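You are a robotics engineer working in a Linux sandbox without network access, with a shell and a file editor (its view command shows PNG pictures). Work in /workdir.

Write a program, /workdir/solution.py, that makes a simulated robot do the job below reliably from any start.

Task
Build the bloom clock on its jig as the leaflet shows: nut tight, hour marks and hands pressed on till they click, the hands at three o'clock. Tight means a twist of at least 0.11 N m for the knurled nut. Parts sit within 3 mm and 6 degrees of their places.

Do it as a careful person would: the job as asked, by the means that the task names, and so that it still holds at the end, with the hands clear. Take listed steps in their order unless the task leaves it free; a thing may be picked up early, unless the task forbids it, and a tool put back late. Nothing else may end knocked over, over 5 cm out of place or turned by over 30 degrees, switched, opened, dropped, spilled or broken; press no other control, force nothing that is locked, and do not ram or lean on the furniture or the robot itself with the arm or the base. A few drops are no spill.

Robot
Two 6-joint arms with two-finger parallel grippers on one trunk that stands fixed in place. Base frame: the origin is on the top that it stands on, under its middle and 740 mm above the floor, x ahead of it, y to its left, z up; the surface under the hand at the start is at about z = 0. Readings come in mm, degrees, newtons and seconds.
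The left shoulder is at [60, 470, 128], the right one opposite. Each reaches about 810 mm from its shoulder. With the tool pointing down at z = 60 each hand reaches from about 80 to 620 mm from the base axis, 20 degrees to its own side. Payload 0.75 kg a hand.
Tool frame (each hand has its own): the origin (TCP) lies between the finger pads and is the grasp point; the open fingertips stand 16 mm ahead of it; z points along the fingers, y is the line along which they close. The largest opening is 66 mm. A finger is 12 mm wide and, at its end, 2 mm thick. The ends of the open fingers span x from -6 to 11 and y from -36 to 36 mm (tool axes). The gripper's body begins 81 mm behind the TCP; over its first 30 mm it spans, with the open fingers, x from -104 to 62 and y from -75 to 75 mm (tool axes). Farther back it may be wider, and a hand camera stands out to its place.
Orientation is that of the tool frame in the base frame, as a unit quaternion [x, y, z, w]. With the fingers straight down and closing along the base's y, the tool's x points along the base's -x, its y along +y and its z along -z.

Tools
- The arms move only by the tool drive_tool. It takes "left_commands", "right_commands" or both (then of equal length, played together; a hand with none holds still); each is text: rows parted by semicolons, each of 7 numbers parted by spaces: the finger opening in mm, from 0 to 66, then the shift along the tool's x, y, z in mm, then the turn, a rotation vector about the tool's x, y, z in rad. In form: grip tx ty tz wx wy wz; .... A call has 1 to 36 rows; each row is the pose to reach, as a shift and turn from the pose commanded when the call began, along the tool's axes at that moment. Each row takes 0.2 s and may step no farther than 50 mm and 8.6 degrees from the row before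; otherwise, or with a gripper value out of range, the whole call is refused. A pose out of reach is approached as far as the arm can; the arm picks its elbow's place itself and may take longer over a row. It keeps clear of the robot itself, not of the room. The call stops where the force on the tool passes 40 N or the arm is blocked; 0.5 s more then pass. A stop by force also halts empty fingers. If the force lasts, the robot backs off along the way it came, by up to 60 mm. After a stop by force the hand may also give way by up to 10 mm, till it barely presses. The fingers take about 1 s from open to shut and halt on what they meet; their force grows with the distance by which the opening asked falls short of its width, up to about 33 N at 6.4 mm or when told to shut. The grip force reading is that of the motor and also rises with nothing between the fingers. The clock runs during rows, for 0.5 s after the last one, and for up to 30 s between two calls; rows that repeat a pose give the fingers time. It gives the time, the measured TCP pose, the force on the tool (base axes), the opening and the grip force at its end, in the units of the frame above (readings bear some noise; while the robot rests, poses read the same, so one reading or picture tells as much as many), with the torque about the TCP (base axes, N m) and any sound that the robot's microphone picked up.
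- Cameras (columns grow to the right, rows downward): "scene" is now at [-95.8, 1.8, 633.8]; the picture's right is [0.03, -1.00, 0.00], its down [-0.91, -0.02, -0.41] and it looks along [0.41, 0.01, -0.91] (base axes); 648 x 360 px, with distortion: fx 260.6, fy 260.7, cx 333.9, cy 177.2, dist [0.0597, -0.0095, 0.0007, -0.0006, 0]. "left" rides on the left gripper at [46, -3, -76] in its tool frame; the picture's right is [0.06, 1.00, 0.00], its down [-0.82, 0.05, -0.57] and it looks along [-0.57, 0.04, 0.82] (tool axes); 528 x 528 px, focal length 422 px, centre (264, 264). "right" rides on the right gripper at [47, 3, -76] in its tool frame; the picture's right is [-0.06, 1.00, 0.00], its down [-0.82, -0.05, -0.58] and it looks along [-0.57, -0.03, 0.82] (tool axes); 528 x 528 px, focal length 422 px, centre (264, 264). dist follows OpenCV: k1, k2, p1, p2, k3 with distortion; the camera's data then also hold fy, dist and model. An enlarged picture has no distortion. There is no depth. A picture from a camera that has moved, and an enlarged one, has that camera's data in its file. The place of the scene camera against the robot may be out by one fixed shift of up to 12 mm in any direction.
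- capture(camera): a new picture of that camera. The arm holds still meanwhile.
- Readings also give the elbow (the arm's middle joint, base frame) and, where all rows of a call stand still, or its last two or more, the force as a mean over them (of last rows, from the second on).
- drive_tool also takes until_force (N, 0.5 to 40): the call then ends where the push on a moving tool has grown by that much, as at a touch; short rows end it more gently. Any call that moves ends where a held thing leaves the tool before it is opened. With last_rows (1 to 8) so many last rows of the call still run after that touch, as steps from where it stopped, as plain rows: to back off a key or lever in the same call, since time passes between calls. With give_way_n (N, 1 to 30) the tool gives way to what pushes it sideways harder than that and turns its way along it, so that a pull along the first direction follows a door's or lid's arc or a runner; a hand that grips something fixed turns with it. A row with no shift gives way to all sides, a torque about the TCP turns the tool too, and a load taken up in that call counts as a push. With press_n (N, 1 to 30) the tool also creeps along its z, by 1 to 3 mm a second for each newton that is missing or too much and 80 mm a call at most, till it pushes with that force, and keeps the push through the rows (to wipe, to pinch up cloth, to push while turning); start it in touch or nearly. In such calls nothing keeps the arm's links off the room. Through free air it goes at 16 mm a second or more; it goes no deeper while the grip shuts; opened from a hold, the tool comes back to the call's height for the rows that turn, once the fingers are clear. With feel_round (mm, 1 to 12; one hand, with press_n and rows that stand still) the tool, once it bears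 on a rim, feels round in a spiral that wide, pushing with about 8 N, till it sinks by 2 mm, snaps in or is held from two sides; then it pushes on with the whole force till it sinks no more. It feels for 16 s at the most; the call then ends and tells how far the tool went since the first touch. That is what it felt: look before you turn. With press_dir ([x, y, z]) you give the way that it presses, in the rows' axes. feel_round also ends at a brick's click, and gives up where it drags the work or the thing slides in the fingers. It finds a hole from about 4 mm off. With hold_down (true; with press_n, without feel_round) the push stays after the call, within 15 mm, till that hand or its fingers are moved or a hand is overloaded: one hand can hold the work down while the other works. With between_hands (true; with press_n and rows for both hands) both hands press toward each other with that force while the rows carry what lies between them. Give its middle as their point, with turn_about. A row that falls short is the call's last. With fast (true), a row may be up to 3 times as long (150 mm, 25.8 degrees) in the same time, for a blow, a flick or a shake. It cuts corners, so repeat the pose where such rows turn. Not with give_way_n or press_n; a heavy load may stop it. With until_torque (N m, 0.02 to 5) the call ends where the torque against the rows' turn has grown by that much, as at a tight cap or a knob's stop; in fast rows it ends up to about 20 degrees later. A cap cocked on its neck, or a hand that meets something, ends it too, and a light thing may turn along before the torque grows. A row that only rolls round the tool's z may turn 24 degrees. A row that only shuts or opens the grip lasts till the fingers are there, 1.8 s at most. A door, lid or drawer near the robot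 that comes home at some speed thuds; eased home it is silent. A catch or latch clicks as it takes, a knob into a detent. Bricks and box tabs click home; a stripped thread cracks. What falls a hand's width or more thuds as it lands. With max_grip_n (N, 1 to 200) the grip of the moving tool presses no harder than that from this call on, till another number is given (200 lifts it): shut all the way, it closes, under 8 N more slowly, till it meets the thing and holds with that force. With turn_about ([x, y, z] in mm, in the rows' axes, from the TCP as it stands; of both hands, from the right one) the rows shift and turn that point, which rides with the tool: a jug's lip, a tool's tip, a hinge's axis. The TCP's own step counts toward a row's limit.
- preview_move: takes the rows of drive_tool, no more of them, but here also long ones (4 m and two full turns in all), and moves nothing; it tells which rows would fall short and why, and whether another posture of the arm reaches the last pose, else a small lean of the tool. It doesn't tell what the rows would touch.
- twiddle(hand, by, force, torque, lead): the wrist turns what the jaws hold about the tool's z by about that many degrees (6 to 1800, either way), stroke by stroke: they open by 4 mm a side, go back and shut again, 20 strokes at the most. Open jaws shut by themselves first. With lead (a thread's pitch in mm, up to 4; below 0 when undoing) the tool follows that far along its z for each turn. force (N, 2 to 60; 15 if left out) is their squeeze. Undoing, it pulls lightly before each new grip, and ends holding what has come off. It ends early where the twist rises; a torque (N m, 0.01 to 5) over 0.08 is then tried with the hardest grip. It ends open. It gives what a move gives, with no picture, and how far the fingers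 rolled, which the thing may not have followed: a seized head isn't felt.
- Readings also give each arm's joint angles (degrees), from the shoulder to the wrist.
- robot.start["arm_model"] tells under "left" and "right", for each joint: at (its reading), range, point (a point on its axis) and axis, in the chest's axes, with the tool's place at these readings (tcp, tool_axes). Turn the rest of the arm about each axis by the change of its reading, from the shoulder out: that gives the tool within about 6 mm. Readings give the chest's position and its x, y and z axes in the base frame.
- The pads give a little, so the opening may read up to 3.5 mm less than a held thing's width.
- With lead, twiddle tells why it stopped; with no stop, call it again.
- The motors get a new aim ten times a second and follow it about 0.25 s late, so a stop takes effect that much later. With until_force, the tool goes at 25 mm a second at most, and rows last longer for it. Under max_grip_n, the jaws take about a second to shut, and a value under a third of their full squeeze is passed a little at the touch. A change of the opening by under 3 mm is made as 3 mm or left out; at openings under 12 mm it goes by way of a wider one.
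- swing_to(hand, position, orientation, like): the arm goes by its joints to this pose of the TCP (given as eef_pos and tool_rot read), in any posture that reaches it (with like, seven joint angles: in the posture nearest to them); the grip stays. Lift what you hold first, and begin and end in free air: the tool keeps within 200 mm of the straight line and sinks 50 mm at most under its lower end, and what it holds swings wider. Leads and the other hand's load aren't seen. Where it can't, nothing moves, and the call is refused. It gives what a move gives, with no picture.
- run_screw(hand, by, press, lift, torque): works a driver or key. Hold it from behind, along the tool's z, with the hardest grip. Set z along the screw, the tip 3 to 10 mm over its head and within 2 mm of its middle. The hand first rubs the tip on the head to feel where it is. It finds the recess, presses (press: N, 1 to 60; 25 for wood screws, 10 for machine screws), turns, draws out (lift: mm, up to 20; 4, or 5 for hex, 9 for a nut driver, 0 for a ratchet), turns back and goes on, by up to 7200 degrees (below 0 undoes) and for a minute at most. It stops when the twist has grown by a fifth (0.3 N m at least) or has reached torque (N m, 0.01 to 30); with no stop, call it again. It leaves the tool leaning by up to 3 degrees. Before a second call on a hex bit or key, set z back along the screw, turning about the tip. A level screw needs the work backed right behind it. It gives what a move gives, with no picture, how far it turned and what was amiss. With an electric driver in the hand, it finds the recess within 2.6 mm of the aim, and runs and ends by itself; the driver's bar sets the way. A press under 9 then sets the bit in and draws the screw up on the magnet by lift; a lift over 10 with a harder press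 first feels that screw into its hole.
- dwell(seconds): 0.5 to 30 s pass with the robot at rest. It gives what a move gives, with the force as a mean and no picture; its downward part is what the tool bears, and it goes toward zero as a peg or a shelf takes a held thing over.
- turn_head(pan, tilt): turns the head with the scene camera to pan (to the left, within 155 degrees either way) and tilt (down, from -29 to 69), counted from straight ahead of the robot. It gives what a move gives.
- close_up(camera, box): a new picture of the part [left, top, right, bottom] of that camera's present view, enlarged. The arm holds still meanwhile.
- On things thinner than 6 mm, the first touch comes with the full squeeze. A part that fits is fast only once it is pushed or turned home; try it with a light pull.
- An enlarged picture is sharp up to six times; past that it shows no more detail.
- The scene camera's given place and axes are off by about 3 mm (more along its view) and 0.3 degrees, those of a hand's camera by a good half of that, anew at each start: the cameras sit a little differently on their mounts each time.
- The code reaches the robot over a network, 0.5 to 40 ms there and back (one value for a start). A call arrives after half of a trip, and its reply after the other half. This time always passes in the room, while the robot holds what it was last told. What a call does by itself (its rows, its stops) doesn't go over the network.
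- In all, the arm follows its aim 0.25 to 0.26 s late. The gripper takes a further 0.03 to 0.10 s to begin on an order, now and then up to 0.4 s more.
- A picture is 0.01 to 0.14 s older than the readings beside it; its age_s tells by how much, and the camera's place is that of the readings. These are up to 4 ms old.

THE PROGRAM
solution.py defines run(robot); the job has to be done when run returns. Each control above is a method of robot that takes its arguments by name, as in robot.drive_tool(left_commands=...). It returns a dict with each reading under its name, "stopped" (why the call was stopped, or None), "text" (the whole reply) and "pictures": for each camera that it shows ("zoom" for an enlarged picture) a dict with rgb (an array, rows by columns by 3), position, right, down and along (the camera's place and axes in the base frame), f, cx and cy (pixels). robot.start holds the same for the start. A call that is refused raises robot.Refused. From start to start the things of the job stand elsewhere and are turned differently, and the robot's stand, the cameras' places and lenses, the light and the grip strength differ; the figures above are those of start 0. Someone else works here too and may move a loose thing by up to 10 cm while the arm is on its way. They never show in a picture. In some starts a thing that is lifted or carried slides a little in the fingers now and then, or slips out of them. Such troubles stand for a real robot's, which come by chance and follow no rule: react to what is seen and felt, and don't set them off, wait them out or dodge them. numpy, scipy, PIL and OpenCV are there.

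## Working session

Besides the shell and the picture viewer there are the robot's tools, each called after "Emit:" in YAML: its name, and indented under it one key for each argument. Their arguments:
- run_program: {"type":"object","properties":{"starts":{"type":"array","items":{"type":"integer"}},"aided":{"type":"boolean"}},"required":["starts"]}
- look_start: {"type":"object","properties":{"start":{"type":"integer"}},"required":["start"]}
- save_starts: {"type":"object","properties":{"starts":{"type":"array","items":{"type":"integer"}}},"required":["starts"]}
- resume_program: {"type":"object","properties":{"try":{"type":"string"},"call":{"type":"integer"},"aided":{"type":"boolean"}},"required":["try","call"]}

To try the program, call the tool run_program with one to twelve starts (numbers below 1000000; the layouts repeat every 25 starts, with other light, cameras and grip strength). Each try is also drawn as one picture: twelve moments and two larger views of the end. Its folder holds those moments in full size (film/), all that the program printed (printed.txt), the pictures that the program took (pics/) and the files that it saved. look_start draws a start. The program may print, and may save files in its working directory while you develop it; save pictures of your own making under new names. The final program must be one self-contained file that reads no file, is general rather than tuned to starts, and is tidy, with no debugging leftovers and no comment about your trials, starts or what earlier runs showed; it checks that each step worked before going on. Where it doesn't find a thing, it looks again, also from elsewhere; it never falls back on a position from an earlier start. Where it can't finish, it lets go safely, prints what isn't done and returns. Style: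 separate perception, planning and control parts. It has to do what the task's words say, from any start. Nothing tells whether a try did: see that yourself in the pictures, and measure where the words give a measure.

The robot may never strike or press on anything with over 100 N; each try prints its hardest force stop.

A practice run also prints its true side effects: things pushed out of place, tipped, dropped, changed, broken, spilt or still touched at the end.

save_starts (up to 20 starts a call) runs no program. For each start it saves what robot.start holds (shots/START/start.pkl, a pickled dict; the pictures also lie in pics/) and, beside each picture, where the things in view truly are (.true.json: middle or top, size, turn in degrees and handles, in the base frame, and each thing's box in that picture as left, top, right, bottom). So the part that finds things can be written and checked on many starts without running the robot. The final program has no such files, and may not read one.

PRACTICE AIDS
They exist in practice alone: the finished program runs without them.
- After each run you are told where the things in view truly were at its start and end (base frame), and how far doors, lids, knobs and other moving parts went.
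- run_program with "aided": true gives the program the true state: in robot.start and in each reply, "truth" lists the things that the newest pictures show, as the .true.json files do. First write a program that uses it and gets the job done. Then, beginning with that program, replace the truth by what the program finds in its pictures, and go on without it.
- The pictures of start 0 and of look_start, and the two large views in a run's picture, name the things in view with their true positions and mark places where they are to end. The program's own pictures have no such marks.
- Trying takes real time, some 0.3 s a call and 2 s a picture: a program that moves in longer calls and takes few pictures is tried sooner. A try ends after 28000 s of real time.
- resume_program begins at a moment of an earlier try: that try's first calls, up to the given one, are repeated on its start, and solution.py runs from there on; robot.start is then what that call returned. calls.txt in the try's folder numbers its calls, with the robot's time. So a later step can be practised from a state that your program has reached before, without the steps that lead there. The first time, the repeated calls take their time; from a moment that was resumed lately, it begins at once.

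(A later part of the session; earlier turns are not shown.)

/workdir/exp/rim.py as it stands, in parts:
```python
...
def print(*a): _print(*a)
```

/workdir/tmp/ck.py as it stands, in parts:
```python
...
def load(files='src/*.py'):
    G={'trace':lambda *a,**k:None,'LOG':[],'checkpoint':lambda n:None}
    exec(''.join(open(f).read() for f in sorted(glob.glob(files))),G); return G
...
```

View /workdir/tmp/a.png

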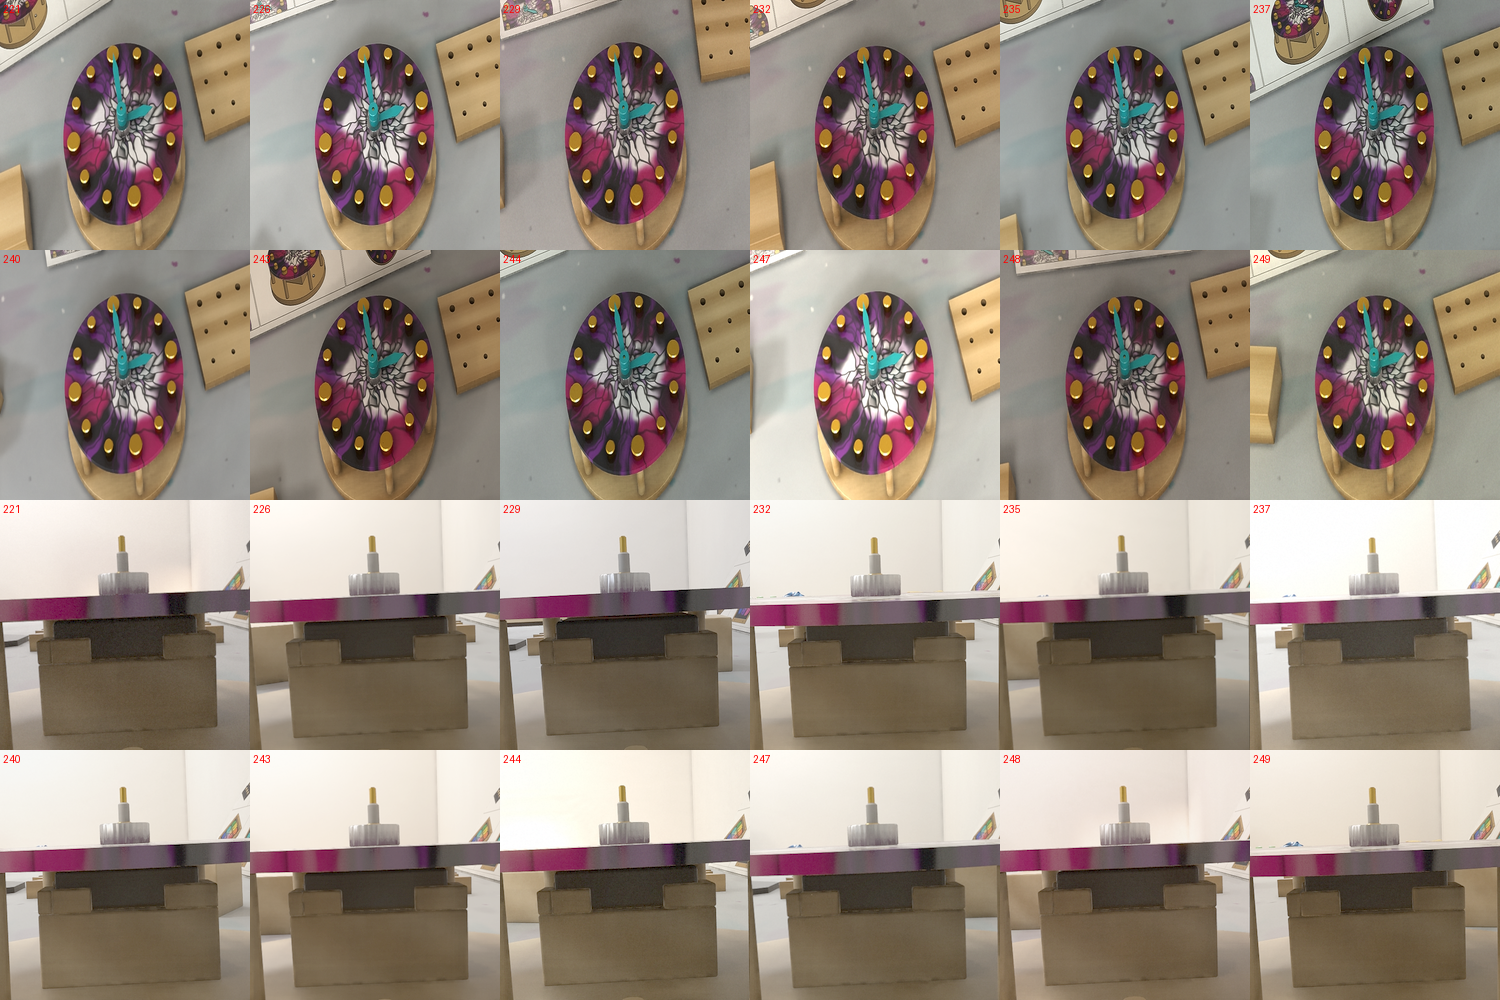

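View /workdir/tmp/b.png

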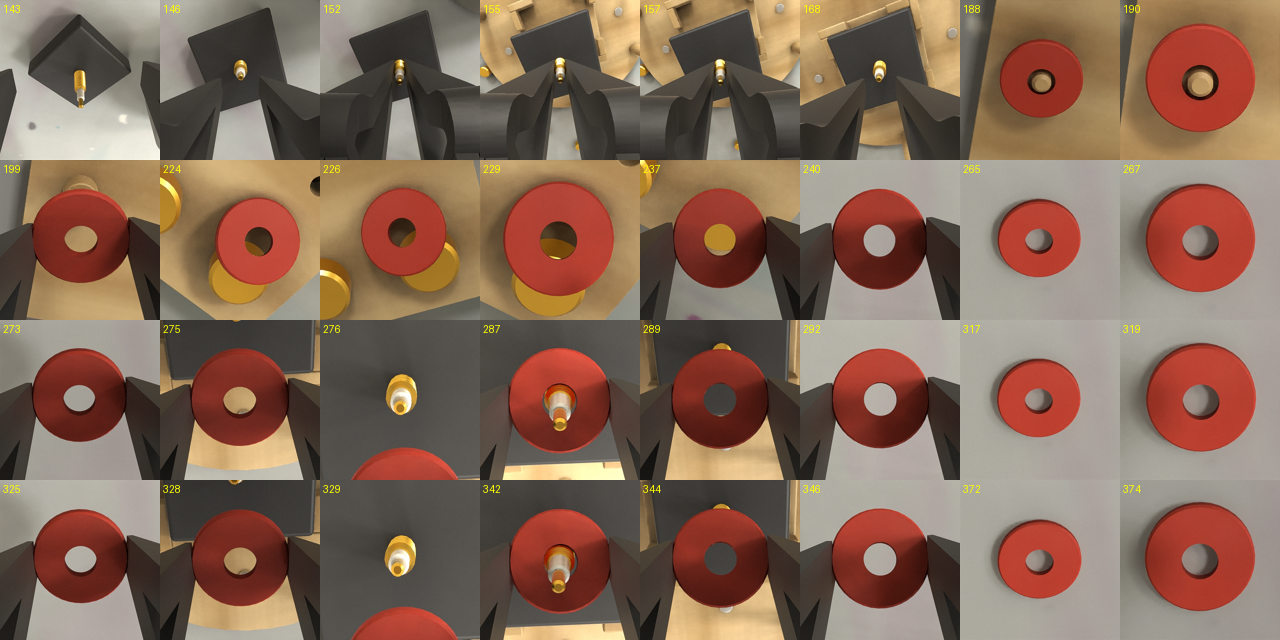

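```bash
cd /workdir; cmp solution.py tmp/final_094.py && echo same; wc -l solution.py; ls runs/095_start244/pics | tail -n +360 | head -120; sed -n 1,200p runs/095_start244/printed.txt
```

```text
same
3164 solution.py
1200_zoom.png
1202_zoom.json
1202_zoom.png
1203_zoom.json
1203_zoom.png
1211_zoom.json
1211_zoom.png
1216_zoom.json
1216_zoom.png
122_zoom.json
122_zoom.png
125_scene.json
125_scene.png
126_zoom.json
126_zoom.png
127_zoom.json
127_zoom.png
128_zoom.json
128_zoom.png
129_zoom.json
129_zoom.png
130_zoom.json
130_zoom.png
131_zoom.json
131_zoom.png
132_zoom.json
132_zoom.png
133_zoom.json
133_zoom.png
134_zoom.json
134_zoom.png
135_zoom.json
135_zoom.png
136_zoom.json
136_zoom.png
137_zoom.json
137_zoom.png
138_zoom.json
138_zoom.png
139_zoom.json
139_zoom.png
140_zoom.json
140_zoom.png
141_zoom.json
141_zoom.png
143_zoom.json
143_zoom.png
146_zoom.json
146_zoom.png
152_zoom.json
152_zoom.png
155_zoom.json
155_zoom.png
157_zoom.json
157_zoom.png
168_zoom.json
168_zoom.png
170_scene.json
170_scene.png
171_zoom.json
171_zoom.png
172_zoom.json
172_zoom.png
173_zoom.json
173_zoom.png
174_zoom.json
174_zoom.png
175_zoom.json
175_zoom.png
176_zoom.json
176_zoom.png
177_zoom.json
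177_zoom.png
178_zoom.json
178_zoom.png
179_zoom.json
179_zoom.png
180_zoom.json
180_zoom.png
181_zoom.json
181_zoom.png
182_zoom.json
182_zoom.png
183_zoom.json
183_zoom.png
184_zoom.json
184_zoom.png
185_zoom.json
185_zoom.png
186_zoom.json
186_zoom.png
188_zoom.json
188_zoom.png
190_zoom.json
190_zoom.png
199_zoom.json
199_zoom.png
206_scene.json
206_scene.png
207_zoom.json
207_zoom.png
208_zoom.json
208_zoom.png
209_zoom.json
209_zoom.png
210_zoom.json
210_zoom.png
211_zoom.json
211_zoom.png
212_zoom.json
212_zoom.png
213_zoom.json
213_zoom.png
214_zoom.json
214_zoom.png
215_zoom.json
215_zoom.png
216_zoom.json
216_zoom.png
217_zoom.json
washer: an arm was stopped: stopped in row 12 (right hand): the held thing left the tool; the commanded pose is now the measured one
washer: the washer does not go into its place
washer: the washer does not go into its place
The clock is built.
```

```bash
cd /workdir; cat > tmp/sheet244.py <<'E'
import glob,os,json,cv2,numpy as np
fs=[f for f in glob.glob('runs/095_start244/pics/*.png') if 375<=int(os.path.basename(f).split('_')[0])<=450]
fs.sort(key=lambda f:int(os.path.basename(f).split('_')[0]))
out=[]
for f in fs:
    j=json.load(open(f[:-4]+'.json'))
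    p=j.get('position',[0,0,0])
    if p[2]>550: continue
    im=cv2.resize(cv2.imread(f),(280,280))
    cv2.putText(im,os.path.basename(f)[:-4],(4,18),0,0.6,(0,255,255),2)
    out.append(im)
print(len(out))
out=out[:30]
while len(out)%6: out.append(np.zeros((280,280,3),np.uint8))
cv2.imwrite('tmp/c244.png',np.vstack([np.hstack(out[i:i+6]) for i in range(0,len(out),6)]))
E
python3 tmp/sheet244.py; ls runs/095_start244; grep -n "" runs/095_start244/calls.txt | sed -n '370,450p' | cut -c1-150
```

```text
4
calls.txt
film
film.png
pics
printed.txt
solution.py
370:370 441.1 s drive_tool
371:371 443.3 s drive_tool
372:372 443.3 s close_up
373:373 448.5 s drive_tool
374:374 448.6 s capture
375:375 448.6 s close_up
376:376 448.6 s close_up
377:377 448.7 s close_up
378:378 448.7 s close_up
379:379 448.7 s close_up
380:380 448.8 s close_up
381:381 448.8 s close_up
382:382 448.8 s close_up
383:383 448.9 s close_up
384:384 448.9 s close_up
385:385 448.9 s close_up
386:386 448.9 s close_up
387:387 449.0 s close_up
388:388 449.0 s close_up
389:389 449.0 s close_up
390:390 449.1 s close_up
391:391 450.0 s capture
392:392 450.1 s close_up
393:393 450.2 s close_up
394:394 455.9 s drive_tool
395:395 460.7 s drive_tool
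396:396 460.7 s close_up
397:397 463.1 s drive_tool
398:398 465.2 s drive_tool
399:399 467.4 s drive_tool
400:400 470.3 s drive_tool
401:401 474.5 s drive_tool
402:402 474.5 s close_up
403:403 476.5 s drive_tool
404:404 476.5 s close_up
405:405 478.1 s drive_tool
406:406 478.1 s close_up
407:407 480.4 s drive_tool
408:408 480.4 s close_up
409:409 482.0 s drive_tool
410:410 482.0 s close_up
411:411 483.6 s drive_tool
412:412 483.6 s close_up
413:413 485.4 s drive_tool
414:414 485.5 s close_up
415:415 488.3 s drive_tool
416:416 490.4 s drive_tool
417:417 492.6 s drive_tool
418:418 494.9 s drive_tool
419:419 494.9 s close_up
420:420 499.6 s drive_tool
421:421 504.2 s drive_tool
422:422 504.2 s capture
423:423 504.2 s close_up
424:424 504.3 s close_up
425:425 504.3 s close_up
426:426 504.4 s close_up
427:427 504.4 s close_up
428:428 504.4 s close_up
429:429 504.4 s close_up
430:430 504.5 s close_up
431:431 504.5 s close_up
432:432 504.6 s close_up
433:433 504.6 s close_up
434:434 504.6 s close_up
435:435 504.6 s close_up
436:436 504.7 s close_up
437:437 504.7 s close_up
438:438 504.8 s close_up
439:439 505.8 s preview_move
440:440 509.0 s drive_tool
441:441 509.0 s close_up
442:442 510.9 s drive_tool
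443:443 510.9 s close_up
444:444 513.1 s drive_tool
445:445 514.3 s drive_tool
446:446 515.4 s drive_tool
447:447 516.5 s drive_tool
448:448 517.9 s drive_tool
449:449 520.0 s drive_tool
450:450 520.0 s close_up
```

View /workdir/tmp/c244.png

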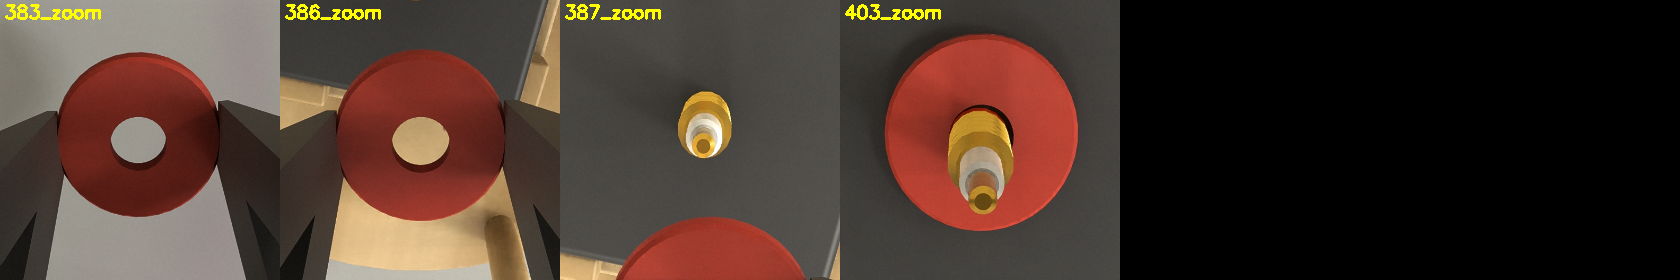

